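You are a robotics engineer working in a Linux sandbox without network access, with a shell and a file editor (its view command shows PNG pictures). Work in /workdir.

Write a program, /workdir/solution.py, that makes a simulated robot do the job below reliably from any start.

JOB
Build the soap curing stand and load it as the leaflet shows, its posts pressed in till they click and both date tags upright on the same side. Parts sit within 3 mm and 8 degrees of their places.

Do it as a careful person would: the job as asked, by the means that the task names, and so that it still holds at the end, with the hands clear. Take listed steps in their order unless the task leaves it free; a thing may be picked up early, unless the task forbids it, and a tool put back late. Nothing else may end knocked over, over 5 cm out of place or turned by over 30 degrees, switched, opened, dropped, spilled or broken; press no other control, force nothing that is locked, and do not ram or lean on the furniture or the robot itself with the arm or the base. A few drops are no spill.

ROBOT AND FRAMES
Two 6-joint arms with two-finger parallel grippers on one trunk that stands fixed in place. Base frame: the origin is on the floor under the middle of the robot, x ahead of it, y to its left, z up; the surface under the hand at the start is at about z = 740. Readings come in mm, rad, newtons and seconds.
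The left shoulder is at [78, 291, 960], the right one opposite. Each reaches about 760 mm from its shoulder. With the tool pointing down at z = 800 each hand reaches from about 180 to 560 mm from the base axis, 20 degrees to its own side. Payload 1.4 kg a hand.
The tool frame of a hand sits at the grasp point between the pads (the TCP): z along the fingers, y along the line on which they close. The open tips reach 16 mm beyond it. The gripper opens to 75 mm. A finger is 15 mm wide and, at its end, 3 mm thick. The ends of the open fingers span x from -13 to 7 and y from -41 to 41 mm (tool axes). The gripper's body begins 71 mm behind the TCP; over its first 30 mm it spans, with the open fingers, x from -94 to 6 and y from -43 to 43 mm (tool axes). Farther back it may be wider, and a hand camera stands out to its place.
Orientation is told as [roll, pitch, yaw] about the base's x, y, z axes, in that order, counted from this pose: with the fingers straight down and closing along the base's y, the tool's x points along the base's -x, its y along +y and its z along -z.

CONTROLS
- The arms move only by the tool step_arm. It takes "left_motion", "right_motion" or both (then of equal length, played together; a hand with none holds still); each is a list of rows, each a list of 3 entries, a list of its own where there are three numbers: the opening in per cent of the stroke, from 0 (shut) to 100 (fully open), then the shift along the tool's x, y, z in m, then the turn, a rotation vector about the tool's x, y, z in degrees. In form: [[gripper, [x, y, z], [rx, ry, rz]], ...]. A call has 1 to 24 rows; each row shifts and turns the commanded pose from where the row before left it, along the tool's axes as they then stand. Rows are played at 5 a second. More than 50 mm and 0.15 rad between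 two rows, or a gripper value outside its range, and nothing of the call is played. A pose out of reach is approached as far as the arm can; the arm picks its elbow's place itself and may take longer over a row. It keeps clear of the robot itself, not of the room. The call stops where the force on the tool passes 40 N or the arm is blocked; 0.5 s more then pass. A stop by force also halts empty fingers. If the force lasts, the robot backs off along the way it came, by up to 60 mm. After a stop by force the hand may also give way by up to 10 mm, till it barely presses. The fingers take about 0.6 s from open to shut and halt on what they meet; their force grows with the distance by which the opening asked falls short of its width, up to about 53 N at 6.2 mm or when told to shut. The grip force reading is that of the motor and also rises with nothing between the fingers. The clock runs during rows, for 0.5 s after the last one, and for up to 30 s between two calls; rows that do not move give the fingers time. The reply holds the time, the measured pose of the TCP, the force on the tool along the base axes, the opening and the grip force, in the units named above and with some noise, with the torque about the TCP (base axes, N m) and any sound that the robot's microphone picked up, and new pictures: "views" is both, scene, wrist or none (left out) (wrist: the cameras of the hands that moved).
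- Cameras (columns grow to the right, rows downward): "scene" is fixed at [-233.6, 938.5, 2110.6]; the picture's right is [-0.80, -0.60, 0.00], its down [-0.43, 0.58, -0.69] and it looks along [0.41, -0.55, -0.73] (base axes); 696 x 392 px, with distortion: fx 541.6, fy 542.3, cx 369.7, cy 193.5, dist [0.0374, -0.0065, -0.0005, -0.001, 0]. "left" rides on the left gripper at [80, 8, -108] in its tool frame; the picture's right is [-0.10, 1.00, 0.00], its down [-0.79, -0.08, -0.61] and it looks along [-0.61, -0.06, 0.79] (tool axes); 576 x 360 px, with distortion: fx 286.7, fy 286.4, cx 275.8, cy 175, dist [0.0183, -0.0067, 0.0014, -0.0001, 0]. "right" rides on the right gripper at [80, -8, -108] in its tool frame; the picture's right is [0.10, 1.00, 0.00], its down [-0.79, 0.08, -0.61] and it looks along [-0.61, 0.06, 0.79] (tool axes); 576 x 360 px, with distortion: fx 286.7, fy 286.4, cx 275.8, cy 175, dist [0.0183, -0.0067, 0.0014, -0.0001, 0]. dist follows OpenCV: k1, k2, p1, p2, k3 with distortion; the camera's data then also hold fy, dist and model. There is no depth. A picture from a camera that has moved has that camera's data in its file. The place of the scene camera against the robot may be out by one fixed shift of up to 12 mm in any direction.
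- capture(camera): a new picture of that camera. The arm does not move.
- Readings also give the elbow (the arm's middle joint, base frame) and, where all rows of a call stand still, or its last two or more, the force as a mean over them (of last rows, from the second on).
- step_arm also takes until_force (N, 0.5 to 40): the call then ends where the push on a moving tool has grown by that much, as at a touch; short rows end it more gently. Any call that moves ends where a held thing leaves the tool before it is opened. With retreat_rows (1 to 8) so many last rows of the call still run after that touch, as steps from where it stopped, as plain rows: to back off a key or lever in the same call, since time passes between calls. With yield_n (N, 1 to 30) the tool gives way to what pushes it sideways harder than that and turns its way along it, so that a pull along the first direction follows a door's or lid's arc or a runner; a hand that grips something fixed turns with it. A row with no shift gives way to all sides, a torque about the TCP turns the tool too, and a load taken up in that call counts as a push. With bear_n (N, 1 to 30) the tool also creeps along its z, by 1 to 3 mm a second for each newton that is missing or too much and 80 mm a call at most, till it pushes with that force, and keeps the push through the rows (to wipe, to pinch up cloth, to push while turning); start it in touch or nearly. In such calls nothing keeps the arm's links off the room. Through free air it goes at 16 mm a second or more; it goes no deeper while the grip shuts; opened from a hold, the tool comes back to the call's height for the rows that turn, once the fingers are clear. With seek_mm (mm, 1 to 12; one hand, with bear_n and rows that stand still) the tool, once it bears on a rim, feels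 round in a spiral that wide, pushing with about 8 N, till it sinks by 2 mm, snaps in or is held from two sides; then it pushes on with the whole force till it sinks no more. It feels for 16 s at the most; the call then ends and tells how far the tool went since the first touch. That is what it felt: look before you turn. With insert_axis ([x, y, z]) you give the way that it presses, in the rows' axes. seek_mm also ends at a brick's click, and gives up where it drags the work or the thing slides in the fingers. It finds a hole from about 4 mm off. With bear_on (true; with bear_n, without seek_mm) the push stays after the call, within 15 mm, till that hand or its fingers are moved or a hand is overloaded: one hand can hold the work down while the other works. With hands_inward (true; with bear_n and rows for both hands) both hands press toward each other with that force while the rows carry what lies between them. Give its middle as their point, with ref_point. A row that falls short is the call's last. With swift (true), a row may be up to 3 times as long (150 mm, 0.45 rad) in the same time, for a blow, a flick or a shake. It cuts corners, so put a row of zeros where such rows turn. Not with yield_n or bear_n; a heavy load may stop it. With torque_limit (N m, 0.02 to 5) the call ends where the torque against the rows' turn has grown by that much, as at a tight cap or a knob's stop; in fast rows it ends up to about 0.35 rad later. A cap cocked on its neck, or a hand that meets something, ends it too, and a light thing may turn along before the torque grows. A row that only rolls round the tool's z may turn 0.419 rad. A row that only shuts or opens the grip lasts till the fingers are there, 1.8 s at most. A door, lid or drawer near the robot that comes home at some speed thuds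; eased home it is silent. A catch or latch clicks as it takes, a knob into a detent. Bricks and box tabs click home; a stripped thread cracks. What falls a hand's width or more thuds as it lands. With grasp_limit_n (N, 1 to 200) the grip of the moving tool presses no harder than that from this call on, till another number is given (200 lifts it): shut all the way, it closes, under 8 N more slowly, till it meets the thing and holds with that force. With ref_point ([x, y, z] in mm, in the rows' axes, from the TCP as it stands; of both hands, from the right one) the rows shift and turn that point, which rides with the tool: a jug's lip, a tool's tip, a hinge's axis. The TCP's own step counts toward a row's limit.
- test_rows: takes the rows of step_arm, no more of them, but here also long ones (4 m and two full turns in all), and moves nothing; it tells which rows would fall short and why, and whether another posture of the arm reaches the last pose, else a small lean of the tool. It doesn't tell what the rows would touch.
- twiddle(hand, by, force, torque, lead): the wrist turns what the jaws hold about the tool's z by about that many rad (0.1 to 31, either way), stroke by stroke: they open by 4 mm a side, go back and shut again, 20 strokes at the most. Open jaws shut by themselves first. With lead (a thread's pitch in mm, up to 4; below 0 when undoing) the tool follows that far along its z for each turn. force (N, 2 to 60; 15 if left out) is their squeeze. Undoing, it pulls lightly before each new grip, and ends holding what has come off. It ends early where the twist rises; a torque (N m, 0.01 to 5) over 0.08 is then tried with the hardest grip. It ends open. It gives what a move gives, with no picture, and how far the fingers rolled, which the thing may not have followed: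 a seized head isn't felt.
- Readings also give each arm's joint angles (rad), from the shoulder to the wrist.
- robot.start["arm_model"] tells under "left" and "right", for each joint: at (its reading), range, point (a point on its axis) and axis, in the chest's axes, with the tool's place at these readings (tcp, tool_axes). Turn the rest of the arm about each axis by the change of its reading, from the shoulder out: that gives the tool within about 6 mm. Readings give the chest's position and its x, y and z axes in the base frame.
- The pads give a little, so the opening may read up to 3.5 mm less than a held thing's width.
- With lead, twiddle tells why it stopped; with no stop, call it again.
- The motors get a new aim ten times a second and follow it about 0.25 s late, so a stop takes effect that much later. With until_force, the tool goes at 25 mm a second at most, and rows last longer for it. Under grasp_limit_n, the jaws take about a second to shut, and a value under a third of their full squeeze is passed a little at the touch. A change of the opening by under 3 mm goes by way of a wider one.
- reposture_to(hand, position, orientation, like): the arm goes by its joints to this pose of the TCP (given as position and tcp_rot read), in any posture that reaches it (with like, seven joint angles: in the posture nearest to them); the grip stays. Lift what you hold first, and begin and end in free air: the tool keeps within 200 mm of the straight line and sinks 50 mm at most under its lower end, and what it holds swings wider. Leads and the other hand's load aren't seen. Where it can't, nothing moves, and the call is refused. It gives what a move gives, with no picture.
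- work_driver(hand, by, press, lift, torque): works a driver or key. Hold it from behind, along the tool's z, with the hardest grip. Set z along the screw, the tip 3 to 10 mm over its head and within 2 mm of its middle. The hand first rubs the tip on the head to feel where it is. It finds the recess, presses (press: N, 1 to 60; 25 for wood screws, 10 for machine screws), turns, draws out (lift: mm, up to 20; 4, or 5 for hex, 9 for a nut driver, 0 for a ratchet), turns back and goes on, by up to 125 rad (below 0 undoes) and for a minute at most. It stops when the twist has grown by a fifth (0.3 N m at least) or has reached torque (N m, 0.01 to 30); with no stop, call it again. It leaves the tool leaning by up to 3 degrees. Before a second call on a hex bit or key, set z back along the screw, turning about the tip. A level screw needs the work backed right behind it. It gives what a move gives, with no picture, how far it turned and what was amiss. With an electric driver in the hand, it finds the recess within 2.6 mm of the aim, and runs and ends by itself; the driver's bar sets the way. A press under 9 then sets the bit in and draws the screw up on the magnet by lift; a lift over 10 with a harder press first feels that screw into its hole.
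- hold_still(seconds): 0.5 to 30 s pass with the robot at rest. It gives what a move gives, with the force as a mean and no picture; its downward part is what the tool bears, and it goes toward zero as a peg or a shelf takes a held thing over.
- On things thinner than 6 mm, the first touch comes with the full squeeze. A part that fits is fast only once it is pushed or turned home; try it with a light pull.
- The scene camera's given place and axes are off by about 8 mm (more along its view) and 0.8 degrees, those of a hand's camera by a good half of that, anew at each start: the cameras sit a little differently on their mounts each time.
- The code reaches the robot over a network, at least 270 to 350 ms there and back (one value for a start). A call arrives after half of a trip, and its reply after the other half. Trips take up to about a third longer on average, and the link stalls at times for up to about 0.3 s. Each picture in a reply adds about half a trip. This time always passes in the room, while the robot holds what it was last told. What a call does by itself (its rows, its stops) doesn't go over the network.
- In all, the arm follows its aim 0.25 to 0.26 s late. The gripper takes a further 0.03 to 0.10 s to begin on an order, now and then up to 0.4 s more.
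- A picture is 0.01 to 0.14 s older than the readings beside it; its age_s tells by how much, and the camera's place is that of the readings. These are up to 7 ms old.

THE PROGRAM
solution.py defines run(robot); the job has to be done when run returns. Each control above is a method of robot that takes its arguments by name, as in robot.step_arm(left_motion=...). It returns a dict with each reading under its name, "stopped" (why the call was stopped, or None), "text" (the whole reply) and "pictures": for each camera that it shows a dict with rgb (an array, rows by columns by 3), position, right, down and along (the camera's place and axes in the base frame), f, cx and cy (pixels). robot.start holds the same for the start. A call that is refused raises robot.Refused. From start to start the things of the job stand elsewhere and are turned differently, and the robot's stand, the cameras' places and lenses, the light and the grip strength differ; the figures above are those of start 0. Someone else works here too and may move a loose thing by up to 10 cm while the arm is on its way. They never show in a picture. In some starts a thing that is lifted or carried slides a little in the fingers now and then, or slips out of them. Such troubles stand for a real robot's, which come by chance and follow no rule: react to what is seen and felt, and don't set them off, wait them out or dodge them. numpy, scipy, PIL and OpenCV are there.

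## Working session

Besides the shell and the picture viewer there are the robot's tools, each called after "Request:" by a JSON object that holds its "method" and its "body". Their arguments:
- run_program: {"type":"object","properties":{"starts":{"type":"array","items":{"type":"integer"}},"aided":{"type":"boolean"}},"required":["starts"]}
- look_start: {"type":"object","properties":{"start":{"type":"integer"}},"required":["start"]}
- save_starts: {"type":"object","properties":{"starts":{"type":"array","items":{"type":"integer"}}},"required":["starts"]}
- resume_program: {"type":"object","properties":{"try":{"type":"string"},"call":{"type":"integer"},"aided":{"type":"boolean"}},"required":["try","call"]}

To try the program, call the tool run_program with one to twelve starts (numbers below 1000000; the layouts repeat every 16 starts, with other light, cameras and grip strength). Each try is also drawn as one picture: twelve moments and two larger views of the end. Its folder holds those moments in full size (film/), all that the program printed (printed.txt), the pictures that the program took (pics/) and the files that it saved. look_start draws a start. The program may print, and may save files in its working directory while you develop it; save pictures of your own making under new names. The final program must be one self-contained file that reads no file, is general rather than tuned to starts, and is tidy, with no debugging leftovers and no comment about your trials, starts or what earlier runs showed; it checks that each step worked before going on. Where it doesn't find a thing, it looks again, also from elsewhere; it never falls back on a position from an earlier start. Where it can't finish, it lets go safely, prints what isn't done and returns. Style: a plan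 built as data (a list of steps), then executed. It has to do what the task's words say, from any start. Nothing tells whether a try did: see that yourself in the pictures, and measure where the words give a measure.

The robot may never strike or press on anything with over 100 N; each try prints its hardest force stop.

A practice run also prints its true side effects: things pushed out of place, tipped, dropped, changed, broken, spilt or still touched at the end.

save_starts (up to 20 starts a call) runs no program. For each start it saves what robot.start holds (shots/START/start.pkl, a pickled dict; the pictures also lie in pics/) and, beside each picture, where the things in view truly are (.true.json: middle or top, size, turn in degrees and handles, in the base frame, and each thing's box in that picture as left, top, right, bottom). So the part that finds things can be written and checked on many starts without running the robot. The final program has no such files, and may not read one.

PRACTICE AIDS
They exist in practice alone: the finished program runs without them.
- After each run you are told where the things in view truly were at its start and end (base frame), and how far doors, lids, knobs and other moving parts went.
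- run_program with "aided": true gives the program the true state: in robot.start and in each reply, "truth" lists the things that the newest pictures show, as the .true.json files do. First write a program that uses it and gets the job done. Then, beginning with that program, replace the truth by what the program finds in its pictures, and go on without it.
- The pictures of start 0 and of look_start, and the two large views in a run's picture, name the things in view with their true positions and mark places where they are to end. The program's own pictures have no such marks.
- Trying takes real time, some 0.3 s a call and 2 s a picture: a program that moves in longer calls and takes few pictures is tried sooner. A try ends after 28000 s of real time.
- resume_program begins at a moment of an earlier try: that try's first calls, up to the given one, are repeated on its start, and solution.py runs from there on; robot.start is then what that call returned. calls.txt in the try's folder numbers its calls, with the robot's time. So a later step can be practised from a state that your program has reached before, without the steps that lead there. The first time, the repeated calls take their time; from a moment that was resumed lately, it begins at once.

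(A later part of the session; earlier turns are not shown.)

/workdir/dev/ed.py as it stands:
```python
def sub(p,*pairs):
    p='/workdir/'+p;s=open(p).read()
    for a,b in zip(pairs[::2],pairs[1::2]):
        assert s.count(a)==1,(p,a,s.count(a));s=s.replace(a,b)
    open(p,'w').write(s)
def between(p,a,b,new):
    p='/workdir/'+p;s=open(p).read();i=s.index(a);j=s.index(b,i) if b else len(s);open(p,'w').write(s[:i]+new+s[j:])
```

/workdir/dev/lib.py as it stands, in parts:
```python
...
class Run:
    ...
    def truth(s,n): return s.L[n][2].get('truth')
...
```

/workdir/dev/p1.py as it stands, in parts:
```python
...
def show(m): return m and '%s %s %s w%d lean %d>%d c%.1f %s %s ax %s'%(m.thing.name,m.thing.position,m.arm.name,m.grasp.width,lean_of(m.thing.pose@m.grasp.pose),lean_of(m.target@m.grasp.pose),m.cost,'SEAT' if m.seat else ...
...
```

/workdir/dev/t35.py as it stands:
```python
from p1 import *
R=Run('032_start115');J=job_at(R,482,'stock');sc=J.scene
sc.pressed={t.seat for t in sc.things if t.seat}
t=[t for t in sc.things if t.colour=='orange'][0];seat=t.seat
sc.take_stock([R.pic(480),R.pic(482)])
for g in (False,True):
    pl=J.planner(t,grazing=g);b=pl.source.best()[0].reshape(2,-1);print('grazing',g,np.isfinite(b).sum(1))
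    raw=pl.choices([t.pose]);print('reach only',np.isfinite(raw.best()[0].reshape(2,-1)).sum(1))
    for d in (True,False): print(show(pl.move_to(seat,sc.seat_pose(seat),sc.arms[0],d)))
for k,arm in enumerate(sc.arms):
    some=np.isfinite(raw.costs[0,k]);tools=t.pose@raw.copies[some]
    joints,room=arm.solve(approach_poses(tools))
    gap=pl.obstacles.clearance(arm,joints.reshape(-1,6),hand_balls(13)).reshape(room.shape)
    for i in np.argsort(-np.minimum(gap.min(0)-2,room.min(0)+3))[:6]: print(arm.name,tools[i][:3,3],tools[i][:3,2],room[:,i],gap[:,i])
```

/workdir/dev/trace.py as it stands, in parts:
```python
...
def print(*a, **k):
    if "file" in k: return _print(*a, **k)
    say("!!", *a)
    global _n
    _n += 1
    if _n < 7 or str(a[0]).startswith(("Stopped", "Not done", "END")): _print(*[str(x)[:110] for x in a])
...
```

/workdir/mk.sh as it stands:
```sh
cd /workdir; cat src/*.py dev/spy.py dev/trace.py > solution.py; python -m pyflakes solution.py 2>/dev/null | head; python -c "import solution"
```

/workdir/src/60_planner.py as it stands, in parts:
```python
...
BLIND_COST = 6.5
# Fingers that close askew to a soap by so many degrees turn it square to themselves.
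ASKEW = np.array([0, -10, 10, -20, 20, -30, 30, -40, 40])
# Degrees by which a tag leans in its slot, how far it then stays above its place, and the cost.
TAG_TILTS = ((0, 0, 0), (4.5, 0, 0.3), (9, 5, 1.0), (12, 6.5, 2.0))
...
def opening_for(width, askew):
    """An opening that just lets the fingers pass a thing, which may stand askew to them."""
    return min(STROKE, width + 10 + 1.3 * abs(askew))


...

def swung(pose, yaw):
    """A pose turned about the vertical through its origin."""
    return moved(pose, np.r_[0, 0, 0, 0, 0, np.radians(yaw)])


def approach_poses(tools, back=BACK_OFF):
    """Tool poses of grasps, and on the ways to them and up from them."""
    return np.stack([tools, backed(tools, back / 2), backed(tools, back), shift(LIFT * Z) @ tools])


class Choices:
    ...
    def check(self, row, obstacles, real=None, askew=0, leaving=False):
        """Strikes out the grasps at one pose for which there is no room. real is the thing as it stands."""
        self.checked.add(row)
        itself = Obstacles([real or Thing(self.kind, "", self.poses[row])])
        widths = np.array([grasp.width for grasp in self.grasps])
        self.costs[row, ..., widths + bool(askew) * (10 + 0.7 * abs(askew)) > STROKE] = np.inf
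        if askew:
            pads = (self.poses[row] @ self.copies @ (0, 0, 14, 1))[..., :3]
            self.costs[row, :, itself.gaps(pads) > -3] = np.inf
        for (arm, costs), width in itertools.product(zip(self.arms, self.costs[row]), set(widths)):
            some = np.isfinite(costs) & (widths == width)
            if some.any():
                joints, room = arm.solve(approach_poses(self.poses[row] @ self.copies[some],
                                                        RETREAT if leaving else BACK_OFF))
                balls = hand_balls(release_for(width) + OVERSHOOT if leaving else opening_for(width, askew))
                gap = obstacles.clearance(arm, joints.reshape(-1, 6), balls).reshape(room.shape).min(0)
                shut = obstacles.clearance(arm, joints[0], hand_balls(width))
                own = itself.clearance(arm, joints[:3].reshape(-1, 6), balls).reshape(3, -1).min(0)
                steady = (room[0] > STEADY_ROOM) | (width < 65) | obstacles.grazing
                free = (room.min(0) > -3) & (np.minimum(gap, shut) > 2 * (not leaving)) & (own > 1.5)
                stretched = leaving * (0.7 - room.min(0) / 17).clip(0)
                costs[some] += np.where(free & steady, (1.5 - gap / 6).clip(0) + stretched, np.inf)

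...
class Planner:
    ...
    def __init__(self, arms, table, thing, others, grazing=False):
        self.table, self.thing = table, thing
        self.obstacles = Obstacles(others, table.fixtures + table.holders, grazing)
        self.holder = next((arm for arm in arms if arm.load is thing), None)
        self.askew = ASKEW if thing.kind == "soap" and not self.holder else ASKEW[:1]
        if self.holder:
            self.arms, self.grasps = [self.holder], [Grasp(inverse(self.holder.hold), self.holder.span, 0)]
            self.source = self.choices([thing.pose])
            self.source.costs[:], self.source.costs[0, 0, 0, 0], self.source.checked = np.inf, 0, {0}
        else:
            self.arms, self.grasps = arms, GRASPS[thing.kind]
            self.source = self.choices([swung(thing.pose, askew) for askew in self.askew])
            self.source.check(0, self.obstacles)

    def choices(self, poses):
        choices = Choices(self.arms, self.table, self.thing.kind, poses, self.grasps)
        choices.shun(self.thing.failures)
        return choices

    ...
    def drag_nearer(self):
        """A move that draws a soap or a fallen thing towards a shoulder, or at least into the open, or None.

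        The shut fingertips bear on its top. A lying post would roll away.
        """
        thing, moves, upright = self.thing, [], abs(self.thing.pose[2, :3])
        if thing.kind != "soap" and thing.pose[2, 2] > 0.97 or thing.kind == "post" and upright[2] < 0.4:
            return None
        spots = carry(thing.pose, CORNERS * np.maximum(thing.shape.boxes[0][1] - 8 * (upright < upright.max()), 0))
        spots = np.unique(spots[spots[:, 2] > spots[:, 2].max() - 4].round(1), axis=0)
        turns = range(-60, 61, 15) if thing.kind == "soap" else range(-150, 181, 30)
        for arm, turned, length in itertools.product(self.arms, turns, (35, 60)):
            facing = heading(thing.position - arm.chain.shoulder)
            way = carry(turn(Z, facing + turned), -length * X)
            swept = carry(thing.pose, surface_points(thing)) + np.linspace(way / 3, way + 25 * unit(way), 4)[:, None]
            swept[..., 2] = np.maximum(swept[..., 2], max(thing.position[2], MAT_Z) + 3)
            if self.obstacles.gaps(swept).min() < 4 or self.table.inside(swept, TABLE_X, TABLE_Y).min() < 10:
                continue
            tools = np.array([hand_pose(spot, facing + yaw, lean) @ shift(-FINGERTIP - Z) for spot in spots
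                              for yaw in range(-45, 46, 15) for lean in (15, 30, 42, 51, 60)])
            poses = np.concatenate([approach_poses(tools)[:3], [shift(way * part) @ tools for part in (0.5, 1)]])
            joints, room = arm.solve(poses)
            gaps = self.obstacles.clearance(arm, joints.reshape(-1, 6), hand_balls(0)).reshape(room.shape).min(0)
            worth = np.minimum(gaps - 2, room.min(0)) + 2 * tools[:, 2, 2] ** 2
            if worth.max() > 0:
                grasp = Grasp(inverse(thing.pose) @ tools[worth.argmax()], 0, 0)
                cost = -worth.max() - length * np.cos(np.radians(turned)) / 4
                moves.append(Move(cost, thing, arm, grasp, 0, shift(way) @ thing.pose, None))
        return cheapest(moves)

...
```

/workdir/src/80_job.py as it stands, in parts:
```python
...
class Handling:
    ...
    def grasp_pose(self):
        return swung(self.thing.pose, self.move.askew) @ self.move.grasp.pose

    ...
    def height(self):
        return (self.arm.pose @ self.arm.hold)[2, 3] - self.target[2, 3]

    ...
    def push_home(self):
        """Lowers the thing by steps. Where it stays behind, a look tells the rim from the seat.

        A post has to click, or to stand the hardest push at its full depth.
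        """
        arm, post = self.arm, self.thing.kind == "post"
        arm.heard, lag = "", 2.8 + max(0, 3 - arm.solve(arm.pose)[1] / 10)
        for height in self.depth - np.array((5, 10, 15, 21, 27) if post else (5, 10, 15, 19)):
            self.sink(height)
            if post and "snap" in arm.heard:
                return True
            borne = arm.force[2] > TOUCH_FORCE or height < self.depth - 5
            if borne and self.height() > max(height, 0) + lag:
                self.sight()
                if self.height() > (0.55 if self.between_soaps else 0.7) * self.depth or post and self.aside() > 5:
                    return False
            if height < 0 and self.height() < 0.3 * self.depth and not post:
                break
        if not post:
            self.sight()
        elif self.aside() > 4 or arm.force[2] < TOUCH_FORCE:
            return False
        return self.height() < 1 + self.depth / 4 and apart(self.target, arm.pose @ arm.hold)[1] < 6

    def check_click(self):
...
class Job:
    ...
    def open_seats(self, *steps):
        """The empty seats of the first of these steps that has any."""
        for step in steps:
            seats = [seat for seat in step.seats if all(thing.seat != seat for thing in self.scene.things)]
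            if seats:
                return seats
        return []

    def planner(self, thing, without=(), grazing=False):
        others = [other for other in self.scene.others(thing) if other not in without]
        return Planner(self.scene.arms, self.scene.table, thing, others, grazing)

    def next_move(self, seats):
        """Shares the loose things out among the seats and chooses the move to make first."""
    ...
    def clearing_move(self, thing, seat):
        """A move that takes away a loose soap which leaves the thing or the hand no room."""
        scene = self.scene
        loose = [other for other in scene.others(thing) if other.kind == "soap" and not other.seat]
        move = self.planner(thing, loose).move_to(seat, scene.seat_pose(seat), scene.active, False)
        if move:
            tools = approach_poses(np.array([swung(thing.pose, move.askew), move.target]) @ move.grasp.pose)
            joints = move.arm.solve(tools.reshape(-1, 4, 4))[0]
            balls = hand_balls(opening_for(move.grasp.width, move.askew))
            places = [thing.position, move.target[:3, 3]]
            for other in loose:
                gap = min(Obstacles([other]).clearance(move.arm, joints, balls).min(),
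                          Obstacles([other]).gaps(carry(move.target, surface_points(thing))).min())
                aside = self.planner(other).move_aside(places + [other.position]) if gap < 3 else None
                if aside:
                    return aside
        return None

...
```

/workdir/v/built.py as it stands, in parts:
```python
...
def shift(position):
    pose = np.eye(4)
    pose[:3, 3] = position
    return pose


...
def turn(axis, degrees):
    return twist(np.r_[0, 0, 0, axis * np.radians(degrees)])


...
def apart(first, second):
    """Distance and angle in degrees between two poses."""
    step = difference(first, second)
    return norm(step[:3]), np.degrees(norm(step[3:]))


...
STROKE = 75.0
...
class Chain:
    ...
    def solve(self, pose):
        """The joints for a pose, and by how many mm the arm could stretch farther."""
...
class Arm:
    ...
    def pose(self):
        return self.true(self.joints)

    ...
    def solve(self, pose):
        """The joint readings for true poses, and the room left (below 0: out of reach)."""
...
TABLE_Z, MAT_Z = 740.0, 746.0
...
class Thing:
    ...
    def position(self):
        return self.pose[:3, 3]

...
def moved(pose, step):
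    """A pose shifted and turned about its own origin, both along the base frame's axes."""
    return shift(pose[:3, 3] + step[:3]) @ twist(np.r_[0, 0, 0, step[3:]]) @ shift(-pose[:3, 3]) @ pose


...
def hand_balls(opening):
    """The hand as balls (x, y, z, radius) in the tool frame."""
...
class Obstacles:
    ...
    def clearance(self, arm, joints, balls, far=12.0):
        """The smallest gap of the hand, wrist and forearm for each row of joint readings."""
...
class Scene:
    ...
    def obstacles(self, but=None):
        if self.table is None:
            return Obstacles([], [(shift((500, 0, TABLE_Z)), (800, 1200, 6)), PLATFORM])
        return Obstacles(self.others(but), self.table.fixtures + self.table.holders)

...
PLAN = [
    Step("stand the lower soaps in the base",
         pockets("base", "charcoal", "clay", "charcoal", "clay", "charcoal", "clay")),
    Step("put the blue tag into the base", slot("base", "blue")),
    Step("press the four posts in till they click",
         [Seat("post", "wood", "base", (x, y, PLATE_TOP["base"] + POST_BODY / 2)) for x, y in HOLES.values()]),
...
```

```bash
cd /workdir/dev && cat > e2.py <<'E'
from ed import sub
sub('src/60_planner.py',
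'''# Fingers that close askew to a soap by so many degrees turn it square to themselves.
ASKEW = np.array([0, -10, 10, -20, 20, -30, 30, -40, 40])
''','''# Fingers that close askew by so many degrees turn a soap, or a tag that is stuck in a slot, square to themselves.
ASKEW = {"soap": np.array([0, -10, 10, -20, 20, -30, 30, -40, 40]), "tag": np.array([0, -4.5, 4.5, -9, 9, -12, 12])}
''',
'''    return min(STROKE, width + 10 + 1.3 * abs(askew))''','''    return min(STROKE, width + 10 + 1.3 * abs(askew) * (width > 6))''',
'''def swung(pose, yaw):
    """A pose turned about the vertical through its origin."""
    return moved(pose, np.r_[0, 0, 0, 0, 0, np.radians(yaw)])
''','''def swung(thing, askew):
    """The pose to which fingers that close askew turn a thing: a tag leans, a soap turns on the spot."""
    if thing.kind == "tag":
        return thing.pose @ shift(12 * Z) @ turn(Y, askew) @ shift(-12 * Z)
    return moved(thing.pose, np.r_[0, 0, 0, 0, 0, np.radians(askew)])


def is_slotted(thing):
    """Whether a thing is a tag that stands on its edge, as high as the trays' slots."""
    return thing.kind == "tag" and abs(thing.pose[2, 0]) < 0.3 and thing.position[2] > MAT_Z + 32
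''',
'''        if askew:
            pads''','''        if askew and self.kind == "soap":
            pads''',
'''        self.askew = ASKEW if thing.kind == "soap" and not self.holder else ASKEW[:1]
''','''        yields = (thing.kind == "soap" or is_slotted(thing)) and not self.holder
        self.askew = ASKEW[thing.kind] if yields else np.zeros(1)
''',
'swung(thing.pose, askew)','swung(thing, askew)',
'''        if thing.kind != "soap" and thing.pose[2, 2] > 0.97 or thing.kind == "post" and upright[2] < 0.4:''',
'''        if thing.kind != "soap" and thing.pose[2, 2] > 0.97 or thing.kind == "post" and upright[2] < 0.4 or is_slotted(thing):''')
sub('src/80_job.py','swung(self.thing.pose, self.move.askew)','swung(self.thing, self.move.askew)','swung(thing.pose, move.askew)','swung(thing, move.askew)')
E
python e2.py; sed -i '/^for k,arm in enumerate/,$d' t35.py; cat >> t35.py <<'E'
t0=time.time();m=J.next_move(J.open_seats(*PLAN));print(show(m),m.askew,time.time()-t0)
pl=J.planner(t)
for row in range(len(pl.askew)):
  for k,arm in enumerate(sc.arms):
    raw=pl.choices([swung(t,pl.askew[row])])
    some=np.isfinite(raw.costs[0,k]);tools=raw.poses[0]@raw.copies[some]
    if not some.any(): continue
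    joints,room=arm.solve(approach_poses(tools))
    gap=pl.obstacles.clearance(arm,joints.reshape(-1,6),hand_balls(13)).reshape(room.shape)
    for i in np.argsort(-np.minimum(gap.min(0)-2,room.min(0)+3))[:3]: print(pl.askew[row],arm.name,tools[i][:3,3],tools[i][:3,2],room[:,i],gap[:,i])
E
timeout 300 python t35.py
```

```text
grazing False [0 0]
reach only [18  0]
None
orange tag [587.53 -80.06 878.1 ] right w3 lean 38>20 c18.0 STAGE [ 384.8  -206.41  766.  ] ax [0. 0. 1.]
grazing True [0 0]
reach only [18  0]
orange tag [587.53 -80.06 878.1 ] right w3 lean 48>29 c6.8 SEAT [583.46 -78.2  880.14] ax [-0.21  0.01  0.98]
orange tag [587.53 -80.06 878.1 ] right w3 lean 48>29 c6.8 SEAT [583.46 -78.2  880.14] ax [-0.21  0.01  0.98]
orange tag [587.53 -80.06 878.1 ] right w3 lean 38>20 c18.4 STAGE [ 384.8  -206.41  766.  ] ax [0. 0. 1.] 12.0 7.368521690368652
0.0 right [572.67 -84.22 891.74] [ 0.71  0.21 -0.67] [105.02 107.18 107.24  96.43] [-4.36  0.46 12.    5.29]
0.0 right [572.03 -83.57 889.81] [ 0.79  0.18 -0.58] [129.67 134.17 136.42 121.86] [-4.43 -1.35 12.    4.17]
0.0 right [573.56 -84.84 893.58] [ 0.62  0.23 -0.75] [78.38 78.46 76.62 69.35] [-4.72  2.33 12.    6.93]
-4.5 right [572.1  -83.95 890.96] [ 0.74  0.19 -0.64] [114.38 117.35 118.16 106.03] [-4.   -0.3  12.    4.66]
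-4.5 right [573.93 -85.18 894.6 ] [ 0.56  0.25 -0.79] [60.79 59.67 56.72 51.62] [-4.19  3.44 12.    6.17]
-4.5 right [572.9  -84.58 892.83] [ 0.65  0.22 -0.72] [88.39 89.18 87.99 79.48] [-4.92  1.55 12.    6.22]
4.5 right [586.92 -84.47 896.15] [ 0.08  0.8  -0.6 ] [10.22  3.96 -3.96  2.42] [-2.15  9.7  12.    5.2 ]
4.5 right [586.8  -90.17 894.28] [ 0.08  0.8  -0.6 ] [11.02  4.67 -3.33  3.29] [-3.19  5.92 12.    8.54]
4.5 right [572.54 -83.85 890.63] [ 0.76  0.19 -0.62] [120.84 124.49 125.91 112.71] [-3.95 -0.59 12.    4.64]
-9.0 right [574.38 -85.52 895.59] [ 0.49  0.26 -0.83] [42.77 40.54 36.55 33.55] [-3.66  4.59 12.    5.69]
-9.0 right [573.21 -84.94 893.91] [ 0.59  0.24 -0.77] [71.1  70.64 68.28 61.99] [-4.52  2.69 12.    6.04]
-9.0 right [572.26 -84.33 892.1 ] [ 0.69  0.21 -0.69] [98.19 99.72 99.21 89.44] [-4.57  0.81 12.    5.53]
9.0 right [586.32 -83.51 897.12] [ 0.16  0.68 -0.72] [16.   10.64  3.64  7.36] [ 2.49  9.15 12.    9.59]
9.0 right [586.43 -77.81 898.99] [ 0.16  0.68 -0.72] [14.48  9.17  2.22  5.78] [ 0.73  8.3  12.   10.06]
9.0 right [586.29 -82.98 897.57] [ 0.16  0.61 -0.78] [ 8.46  2.9  -4.27 -0.45] [ 3.25  9.06 12.    9.55]
-12.0 right [574.73 -85.73 896.23] [ 0.44  0.27 -0.85] [30.57 27.63 22.98 21.35] [-3.31  5.37 12.    5.56]
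-12.0 right [573.46 -85.17 894.61] [ 0.55  0.25 -0.8 ] [59.29 58.04 54.96 50.1 ] [-4.16  3.47 12.    5.59]
-12.0 right [572.42 -84.58 892.85] [ 0.65  0.22 -0.73] [86.97 87.61 86.28 78.03] [-4.95  1.57 12.    6.23]
12.0 right [586.02 -77.25 899.37] [ 0.21  0.61 -0.77] [19.5  14.7   8.25 10.48] [ 3.78  8.11 12.   10.43]
12.0 right [585.98 -76.68 899.78] [ 0.21  0.54 -0.82] [11.15  6.07 -0.62  1.94] [ 3.72  8.27 12.   10.37]
12.0 right [585.87 -82.38 897.91] [ 0.21  0.54 -0.82] [13.21  8.11  1.39  4.05] [ 2.57  8.65 12.   10.04]
```

```bash
cd /workdir && sh mk.sh
```

```text
(no output)
```

Request:
{"method": "run_program", "body": {"starts": [115,131], "aided": true}}

```text
start 115: the program ran to its end; ended at 967 s after 465 calls; force stops 0; side effects: none; picture: runs/033_start115/film.png
truly, at the start (base frame, mm): curing stand base middle [552.0, -77.0, 761.0], turned 89.0 degrees; upper deck middle [420.0, -119.0, 775.0], turned -92.0 degrees; fresh charcoal soap middle [377.0, -385.0, 771.0], turned -3.0 degrees; fresh clay soap middle [552.0, 233.0, 771.0], turned 72.0 degrees; fresh charcoal soap middle [568.0, -501.0, 771.0], turned 104.0 degrees; fresh clay soap middle [436.0, 225.0, 771.0], turned -90.0 degrees; fresh charcoal soap middle [411.0, 379.0, 769.0], turned 40.0 degrees; fresh clay soap middle [296.0, -281.0, 765.0], turned -178.0 degrees; fresh rose soap middle [432.0, 161.0, 771.0], turned 22.0 degrees; fresh honey soap middle [397.0, -475.0, 771.0], turned 80.0 degrees; fresh rose soap middle [463.0, 292.0, 771.0], turned -33.0 degrees; fresh honey soap middle [463.0, -403.0, 771.0], turned 28.0 degrees; fresh rose soap middle [575.0, 434.0, 765.0], turned -141.0 degrees; fresh honey soap middle [616.0, -321.0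, 769.0], turned -69.0 degrees; blue date tag middle [348.0, -422.0, 766.0], turned -90.0 degrees; orange date tag middle [348.0, -332.0, 766.0], turned -90.0 degrees
truly, at the end (base frame, mm): curing stand base middle [552.0, -77.0, 761.0], turned 89.0 degrees; upper deck middle [551.0, -77.0, 875.0], turned 89.0 degrees; fresh charcoal soap middle [550.0, -197.0, 789.0], turned -91.0 degrees; fresh clay soap middle [554.0, 44.0, 789.0], turned 89.0 degrees; fresh charcoal soap middle [552.0, -114.0, 789.0], turned 89.0 degrees; fresh clay soap middle [554.0, -40.0, 789.0], turned -91.0 degrees; fresh charcoal soap middle [553.0, 2.0, 789.0], turned 89.0 degrees; fresh clay soap middle [550.0, -155.0, 789.0], turned -91.0 degrees; fresh rose soap middle [552.0, -114.0, 879.0], turned 89.0 degrees; fresh honey soap middle [551.0, -40.0, 879.0], turned 89.0 degrees; fresh rose soap middle [550.0, -197.0, 879.0], turned -91.0 degrees; fresh honey soap middle [549.0, -154.0, 879.0], turned 89.0 degrees; fresh rose soap middle [554.0, 2.0, 879.0], turned -91.0 degrees; fresh honey soap middle [553.0, 44.0, 879.0], turned -90.0 degrees; orange date tag middle [587.0, -77.0, 874.0], turned 89.0 degrees; corner post middle [589.0, 84.0, 806.0], turned -112.0 degrees
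END calls 465 cpu 94 troubles 0 seated 19

start 131: the program ran to its end; ended at 1032 s after 458 calls; force stops 0; side effects: none; picture: runs/033_start131/film.png
truly, at the start (base frame, mm): curing stand base middle [552.0, -77.0, 761.0], turned 89.0 degrees; upper deck middle [420.0, -119.0, 775.0], turned -92.0 degrees; fresh charcoal soap middle [377.0, -385.0, 771.0], turned -3.0 degrees; fresh clay soap middle [552.0, 233.0, 771.0], turned 72.0 degrees; fresh charcoal soap middle [567.0, -501.0, 771.0], turned 104.0 degrees; fresh clay soap middle [436.0, 225.0, 771.0], turned -90.0 degrees; fresh charcoal soap middle [411.0, 379.0, 769.0], turned 40.0 degrees; fresh clay soap middle [296.0, -281.0, 765.0], turned -178.0 degrees; fresh rose soap middle [432.0, 161.0, 771.0], turned 22.0 degrees; fresh honey soap middle [397.0, -475.0, 771.0], turned 80.0 degrees; fresh rose soap middle [463.0, 292.0, 771.0], turned -33.0 degrees; fresh honey soap middle [463.0, -403.0, 771.0], turned 28.0 degrees; fresh rose soap middle [575.0, 433.0, 765.0], turned -141.0 degrees; fresh honey soap middle [616.0, -321.0, 769.0], turned -69.0 degrees; blue date tag middle [348.0, -422.0, 766.0], turned -90.0 degrees; orange date tag middle [348.0, -332.0, 766.0], turned -90.0 degrees
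truly, at the end (base frame, mm): curing stand base middle [552.0, -77.0, 761.0], turned 89.0 degrees; upper deck middle [552.0, -77.0, 875.0], turned 89.0 degrees; fresh charcoal soap middle [551.0, -197.0, 789.0], turned -92.0 degrees; fresh clay soap middle [554.0, -41.0, 789.0], turned 89.0 degrees; fresh charcoal soap middle [552.0, -113.0, 789.0], turned 89.0 degrees; fresh clay soap middle [554.0, 44.0, 789.0], turned -91.0 degrees; fresh charcoal soap middle [555.0, 3.0, 789.0], turned 89.0 degrees; fresh clay soap middle [550.0, -154.0, 789.0], turned -91.0 degrees; fresh rose soap middle [550.0, -114.0, 879.0], turned 89.0 degrees; fresh honey soap middle [551.0, -40.0, 879.0], turned 89.0 degrees; fresh rose soap middle [549.0, -197.0, 879.0], turned -90.0 degrees; fresh honey soap middle [550.0, -154.0, 879.0], turned 89.0 degrees; fresh rose soap middle [552.0, 2.0, 879.0], turned -91.0 degrees; fresh honey soap middle [553.0, 45.0, 879.0], turned -91.0 degrees; orange date tag middle [587.0, -77.0, 874.0], turned 89.0 degrees; corner post middle [521.0, 86.0, 806.0], turned 9.0 degrees
Trying again: the orange tag does not sit in its place
Trying again: the orange tag is not seen in its place
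END calls 458 cpu 109 troubles 2 seated 19
```

```bash
cd /workdir && awk '/MOVE orange/{f=1} f' runs/033_start131/log.txt | cut -c1-170 | grep -v "^   #.* r n[0-9][0-9] " | head -130; cd dev; timeout 100 python - <<'E'
from ld import *
R=Run('033_start131')
for n in range(380,len(R.L)):
    for u in R.truth(n) or []:
        if 'orange' in u['name']: print(n,u['centre'],u['tilt'],u['yaw'],end=' | ')
E
```

```text
MOVE orange tag [ 344.6 -332.1  767.4] right w3 lean 40>40 askew 0.0 cost 4.8 SEAT [584.1 -78.  878.8]
   #383 t861/717/89 l n22  [ 166.9  508.4 1018.2] F [-1.  -1.1 -2.6] w 0.0 41.1  
   #385 picture right
  confirm orange tag [ 3.2 -3.2  0.5 -0.2 -0.3 -0.2] share 0.59 n66
   #387 t870/722/89 r n1 grasp=40 [ 344.7 -337.1  779. ] F [ 1.1 -0.6 -0.6] w 2.0 52.2  
   #388 t872/724/89 r n4  [ 346.3 -337.2  803.4] F [-0.1  0.5 -1.5] w 2.0 52.6  
   #391 t886/734/90 r n9  [570.6 -80.  957.2] F [-0.6 -0.8  1.3] w 2.0 53.2  
   #392 picture right
  load [-0.8 -3.4  1.2 -2.4  0.1 -0.6] share 0.92 n56 rel [-12.4  -4.5  61.5  -2.9   0.3  -1. ]
  tray [ 0.9 -0.1  1.   0.1  0.   0.1]
   #393 t888/736/90 r n4  [574.8 -74.6 949.5] F [ 0.5 -0.5 -0.4] w 2.0 53.1  
   #394 t890/738/90 r n6  [584.5 -74.6 926.7] F [2.3 1.4 1.6] w 2.0 53.1  
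   #395 picture right
  tray [ 2.1  0.9  0.9  0.  -0.  -0. ]
   #396 t892/740/90 r n4  [585.  -75.1 905.5] F [4.5 1.6 0.8] w 2.0 53.0  
   #397 t894/742/90 r n3  [584.5 -73.3 903. ] F [-1.  -0.5  4.9] w 2.0 53.1  
  sunk to 2 [-1.   2.7  4.6  1.2  0.4  0.5]
   #398 t895/743/90 r n2  [584.7 -72.7 902.2] F [ 1.8 -1.   9.2] w 2.0 53.3  
  sunk to -3 [-0.8  3.5  3.7  1.8  0.2  0.6]
   #399 t896/745/90 r n2  [584.6 -72.3 901. ] F [-0.6 -3.  13.1] w 2.0 53.4  
  sunk to -8 [-0.9  4.1  2.5  2.2  0.1  0.6]
   #400 t897/746/90 r n2  [584.4 -71.5 900.3] F [-1.8 -5.1 15.4] w 2.0 52.2  
  sunk to -12 [-1.1  5.   1.7  2.5  0.2  0.5]
   #401 picture right
  tray [ 0.5  0.7  0.8 -0.   0.   0.2]
  HOME orange tag 1.8 
   #402 t899/750/90 r n4  [585.4 -70.9 902.5] F [-5.5 -2.1  3.2] w 2.0 53.6  
  sunk to -0 [1.5 5.2 4.1 2.  0.3 0.4]
   #403 t901/753/90 r n1  [587.5 -71.1 905. ] F [-0.3  0.2  0. ] w 8.1 0.1  
   #404 t903/754/90 r n5  [583.8 -86.3 926.7] F [-3.4 -0.2 -1.6] w 8.1 0.0  
   #405 picture right
  tray [ 1.6  0.6  0.6 -0.   0.   0.2]
   #408 t916/762/90 r n2  [476.7 -37.6 998. ] F [3.5 2.8 1. ] w 0.2 0.1  
   #409 picture right
   #411 picture right
  STOCK [('deck', 'S'), ('honey ', 'S'), ('honey ', 'S'), ('honey ', 'S'), ('rose s', 'S'), ('rose s', 'S'), ('rose s', 'S'), ('orange', 5)]
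!! Trying again: the orange tag does not sit in its place
MOVE orange tag [586.5 -79.5 879.1] right w3 lean 38>20 askew 12.0 cost 18.0 STAGE [ 382.3 -193.2  766. ]
   #413 picture right
  MISLAY orange tag [586.5 -79.5 879.1]
!! Trying again: the orange tag is not seen in its place
   #416 picture right
   #418 picture right
   #419 t948/788/97 r n7  [ 511.3 -183.6 1012.9] F [-3.   0.9 -0.4] w 0.0 6.0  
   #420 picture right
  STOCK [('deck', 'S'), ('honey ', 'S'), ('honey ', 'S'), ('honey ', 'S'), ('rose s', 'S'), ('rose s', 'S'), ('rose s', 'S'), ('orange', 2)]
  FOUND [] lost []
MOVE orange tag [584.7 -80.1 879.6] right w3 lean 44>25 askew 9.0 cost 18.0 STAGE [ 382.3 -193.2  766. ]
   #422 picture right
  confirm orange tag [0. 0. 0. 0. 0. 0.] share 0.43 n26
   #424 t964/807/104 r n1 grasp=40 [584.2 -84.2 900.4] F [-6.7 -2.3  1.6] w 2.3 53.0  
   #425 t965/809/104 r n4  [585.4 -84.6 923.8] F [-2.1  0.1 -2.6] w 1.9 52.8  
   #427 picture right
  load [-0.3  1.8  1.9  0.6  0.2  0.1] share 0.93 n56 rel [-1.5  3.2 30.8  0.9  0.2 -0.2]
   #428 t972/816/104 r n8  [ 379.4 -186.9  789.2] F [-0.4  0.4  1.2] w 1.9 52.7  
  sunk to 3 [-1.8  2.9  5.7  0.5  0.6 -0.2]
   #429 t974/818/104 r n2  [ 379.1 -186.8  785.8] F [-1.1  0.2  9.9] w 1.9 53.0  
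  sunk to -3 [-2.   3.   2.3  0.5  0.7 -0.3]
   #430 t975/819/104 r n1  [ 379.5 -186.7  786.6] F [0.  0.1 2.2] w 1.9 53.2  
  sunk to 0 [-1.6  3.1  3.1  0.5  0.6 -0.2]
   #431 t976/820/104 r n1  [ 379.3 -186.6  786.2] F [ 1.1 -0.3  0.4] w 8.2 0.0  
   #432 t978/821/104 r n5  [ 379.8 -193.9  818.8] F [ 0.3  0.2 -1.5] w 8.2 0.2  
   #433 picture right
  confirm orange tag [-0.6  2.8  0.5  0.   0.2 -0.5] share 0.77 n65
MOVE orange tag [ 380.1 -187.2  766.5] right w3 lean 40>40 askew 0.0 cost 4.0 SEAT [584.1 -78.  878.8]
   #434 t984/829/108 r n5  [ 382.2 -207.5  840.3] F [ 1.5  0.7 -1.9] w 8.2 0.2  
   #435 t985/830/108 r n1  [ 381.5 -207.5  841.1] F [ 1.   1.4 -0.4] w 25.2 0.1  
   #436 picture right
  confirm orange tag [-0.   2.1  0.2  0.   0.2 -0.2] share 0.79 n61
   #438 t991/834/108 r n1 grasp=40 [ 381.2 -183.3  786.3] F [-0.2 -0.1  1.1] w 2.0 51.5  
   #439 t992/836/108 r n4  [ 380.9 -183.9  810.3] F [-0.4 -0.7 -1.1] w 2.0 51.3  
   #441 picture right
  load [-0.7 -1.8  1.  -1.2  0.1 -0.2] share 0.88 n58 rel [-11.7  -2.3  62.8  -0.7   0.3  -0.3]
  tray [ 1.8 -2.6 -1.8  0.   0.1  0. ]
   #442 t1000/844/108 r n3  [575.6 -77.2 950.8] F [1.8 0.5 0.9] w 2.0 51.5  
   #443 t1002/845/108 r n7  [584.6 -76.7 922.6] F [-0.1  0.1  0.8] w 2.0 51.3  
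   #444 picture right
  tray [ 1.8  0.4 -1.3  0.  -0.  -0.1]
   #445 t1004/848/108 r n4  [585.4 -77.5 904.4] F [5.8 0.5 0.7] w 2.0 51.5  
   #446 t1006/851/108 r n3  [584.3 -77.2 899.3] F [4.7 1.  3.1] w 2.0 51.6  
  sunk to 2 [-0.8  0.9  2.4  0.4  0.3 -0. ]
   #447 t1007/852/108 r n2  [584.1 -76.2 897.8] F [ 1.  -0.6  6.3] w 2.0 51.7  
  sunk to -3 [-1.   2.1  0.8  1.   0.4 -0. ]
   #448 picture right
  tray [ 1.  -1.  -1.5 -0.   0.   0.2]
  HOME orange tag 1.0 
   #449 t1009/855/109 r n1  [587.9 -75.8 896.6] F [-1.8 -0.5  1.3] w 8.1 0.1  
   #450 t1011/857/109 r n5  [583.4 -89.2 923.2] F [-3.3  0.4 -1.5] w 8.1 0.0  
   #451 picture right
  tray [ 1.3 -0.1 -0.4 -0.1 -0.1  0.1]
   #454 t1024/865/109 r n2  [476.3 -37.3 999.4] F [-3.5 -4.6 -1.8] w 0.0 40.8  
   #455 picture right
   #457 picture right
  STOCK [('deck', 'S'), ('honey ', 'S'), ('honey ', 'S'), ('honey ', 'S'), ('rose s', 'S'), ('rose s', 'S'), ('rose s', 'S'), ('orange', 'S')]
!! END calls 458 cpu 109 troubles 2 seated 19
380 [348.0, -332.0, 766.0] 0 -90.0 | 381 [348.0, -332.0, 766.0] 0 -90.0 | 382 [348.0, -332.0, 766.0] 0 -90.0 | 383 [348.0, -332.0, 766.0] 0 -90.0 | 384 [348.0, -332.0, 766.0] 0 -90.0 | 385 [348.0, -332.0, 766.0] 0 -90.0 | 386 [348.0, -332.0, 766.0] 0 -90.0 | 387 [348.0, -332.0, 767.0] 1 -90.0 | 388 [350.0, -332.0, 791.0] 1 -90.0 | 389 [426.0, -208.0, 987.0] 29 1.0 | 390 [542.0, -93.0, 974.0] 9 87.0 | 391 [572.0, -83.0, 940.0] 9 88.0 | 392 [572.0, -83.0, 940.0] 9 88.0 | 393 [576.0, -74.0, 931.0] 10 89.0 | 394 [585.0, -74.0, 908.0] 10 90.0 | 395 [585.0, -74.0, 908.0] 10 90.0 | 396 [586.0, -74.0, 886.0] 9 89.0 | 397 [586.0, -75.0, 885.0] 9 90.0 | 398 [587.0, -74.0, 885.0] 10 90.0 | 399 [587.0, -74.0, 885.0] 10 89.0 | 400 [587.0, -73.0, 885.0] 10 89.0 | 401 [587.0, -73.0, 885.0] 10 89.0 | 402 [587.0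, -73.0, 885.0] 10 89.0 | 403 [588.0, -77.0, 880.0] 20 89.0 | 404 [587.0, -77.0, 880.0] 20 90.0 | 405 [587.0, -77.0, 880.0] 20 90.0 | 406 [587.0, -77.0, 880.0] 20 90.0 | 407 [587.0, -77.0, 880.0] 20 90.0 | 408 [587.0, -77.0, 880.0] 20 90.0 | 409 [587.0, -77.0, 880.0] 20 90.0 | 410 [587.0, -77.0, 880.0] 20 90.0 | 411 [587.0, -77.0, 880.0] 20 90.0 | 412 [587.0, -77.0, 880.0] 20 90.0 | 413 [587.0, -77.0, 880.0] 20 90.0 | 414 [587.0, -77.0, 880.0] 20 90.0 | 415 [587.0, -77.0, 880.0] 20 90.0 | 416 [587.0, -77.0, 880.0] 20 90.0 | 417 [587.0, -77.0, 880.0] 20 90.0 | 418 [587.0, -77.0, 880.0] 20 90.0 | 419 [587.0, -77.0, 880.0] 20 90.0 | 420 [587.0, -77.0, 880.0] 20 90.0 | 421 [587.0, -77.0, 880.0] 20 90.0 | 422 [587.0, -77.0, 880.0] 20 90.0 | 423 [587.0, -77.0, 880.0] 20 90.0 | 424 [587.0, -77.0, 880.0] 22 90.0 | 425 [588.0, -77.0, 902.0] 22 90.0 | 426 [380.0, -189.0, 794.0] 1 90.0 | 427 [380.0, -189.0, 794.0] 1 90.0 | 428 [380.0, -189.0, 769.0] 1 90.0 | 429 [380.0, -189.0, 766.0] 1 90.0 | 430 [380.0, -189.0, 766.0] 1 90.0 | 431 [380.0, -189.0, 766.0] 0 90.0 | 432 [380.0, -189.0, 766.0] 0 90.0 | 433 [380.0, -189.0, 766.0] 0 90.0 | 434 [380.0, -189.0, 766.0] 0 90.0 | 435 [380.0, -189.0, 766.0] 0 90.0 | 436 [380.0, -189.0, 766.0] 0 90.0 | 437 [380.0, -189.0, 766.0] 0 90.0 | 438 [381.0, -189.0, 766.0] 0 89.0 | 439 [380.0, -189.0, 790.0] 1 90.0 | 440 [572.0, -80.0, 941.0] 9 89.0 | 441 [572.0, -80.0, 941.0] 9 89.0 | 442 [577.0, -77.0, 932.0] 10 89.0 | 443 [586.0, -76.0, 904.0] 10 89.0 | 444 [586.0, -76.0, 904.0] 10 89.0 | 445 [586.0, -77.0, 884.0] 9 89.0 | 446 [586.0, -77.0, 880.0] 9 89.0 | 447 [586.0, -78.0, 879.0] 9 89.0 | 448 [586.0, -78.0, 879.0] 9 89.0 | 449 [589.0, -77.0, 874.0] 5 89.0 | 450 [587.0, -77.0, 874.0] 0 89.0 | 451 [587.0, -77.0, 874.0] 0 89.0 | 452 [587.0, -77.0, 874.0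] 0 89.0 | 453 [587.0, -77.0, 874.0] 0 89.0 | 454 [587.0, -77.0, 874.0] 0 89.0 | 455 [587.0, -77.0, 874.0] 0 89.0 | 456 [587.0, -77.0, 874.0] 0 89.0 | 457 [587.0, -77.0, 874.0] 0 89.0 | 458 [587.0, -77.0, 874.0] 0 89.0 | 
```

```bash
cd /workdir/dev && cat > e3.py <<'E'
from ed import sub
sub('src/80_job.py',
'''            if height < 0 and self.height() < 0.3 * self.depth and not post:
                break''','''            if height < 0 and self.height() < 3.6 and self.is_deep() and not post:
                break''',
'''        return self.height() < 1 + self.depth / 4 and apart(self.target, arm.pose @ arm.hold)[1] < 6
''','''        return self.is_deep() and apart(self.target, arm.pose @ arm.hold)[1] < 6

    def is_deep(self):
        """Whether the thing is well below the rim of its seat. A tag seems the deeper the harder it is pressed."""
        give = max(0, self.arm.force[2]) / 4 * self.between_soaps
        return self.height() < min(4, self.depth - 3.5 - give)
''')
E
python e3.py; cd ..; sh mk.sh; grep -n "push_home" -A8 dev/trace.py | head -30
```

```text
40:wrap(Handling, "push_home", None, lambda s, k, r: say("  HOME" if r else "  PECK", s.thing.name, "%.1f" % s.height(), s.arm.heard))
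41-wrap(Scene, "mislay", lambda s, t: (snap("mislay"), say("  MISLAY", t.name, t.position)))
42-wrap(Scene, "take_stock", lambda s, p: (snap("stock"), {t: t.pose for t in s.things + s.lost})[1], lambda s, k, r, p: say("  STOCK", [(t.name[:6], "S" if t.seat else "L" if t in s.lost else round(float(apart(k[t], t.pose)[0]))) for t in r]))
43-wrap(Scene, "pick_out", lambda s, *a, **kw: (snap("search"), list(s.lost))[1], lambda s, k, r, *a, **kw: say("  FOUND", [(t.name, t.position.round().tolist(), t.pose[2, :3].round(2).tolist(), bool(t.seat)) for t in k if t not in s.lost], "lost", [t.name for t in s.lost]))
44-_refit = refit
45-def run(robot):
46-    global SPY
47-    SPY = Spy(robot)
48-    try: _run(SPY)
```

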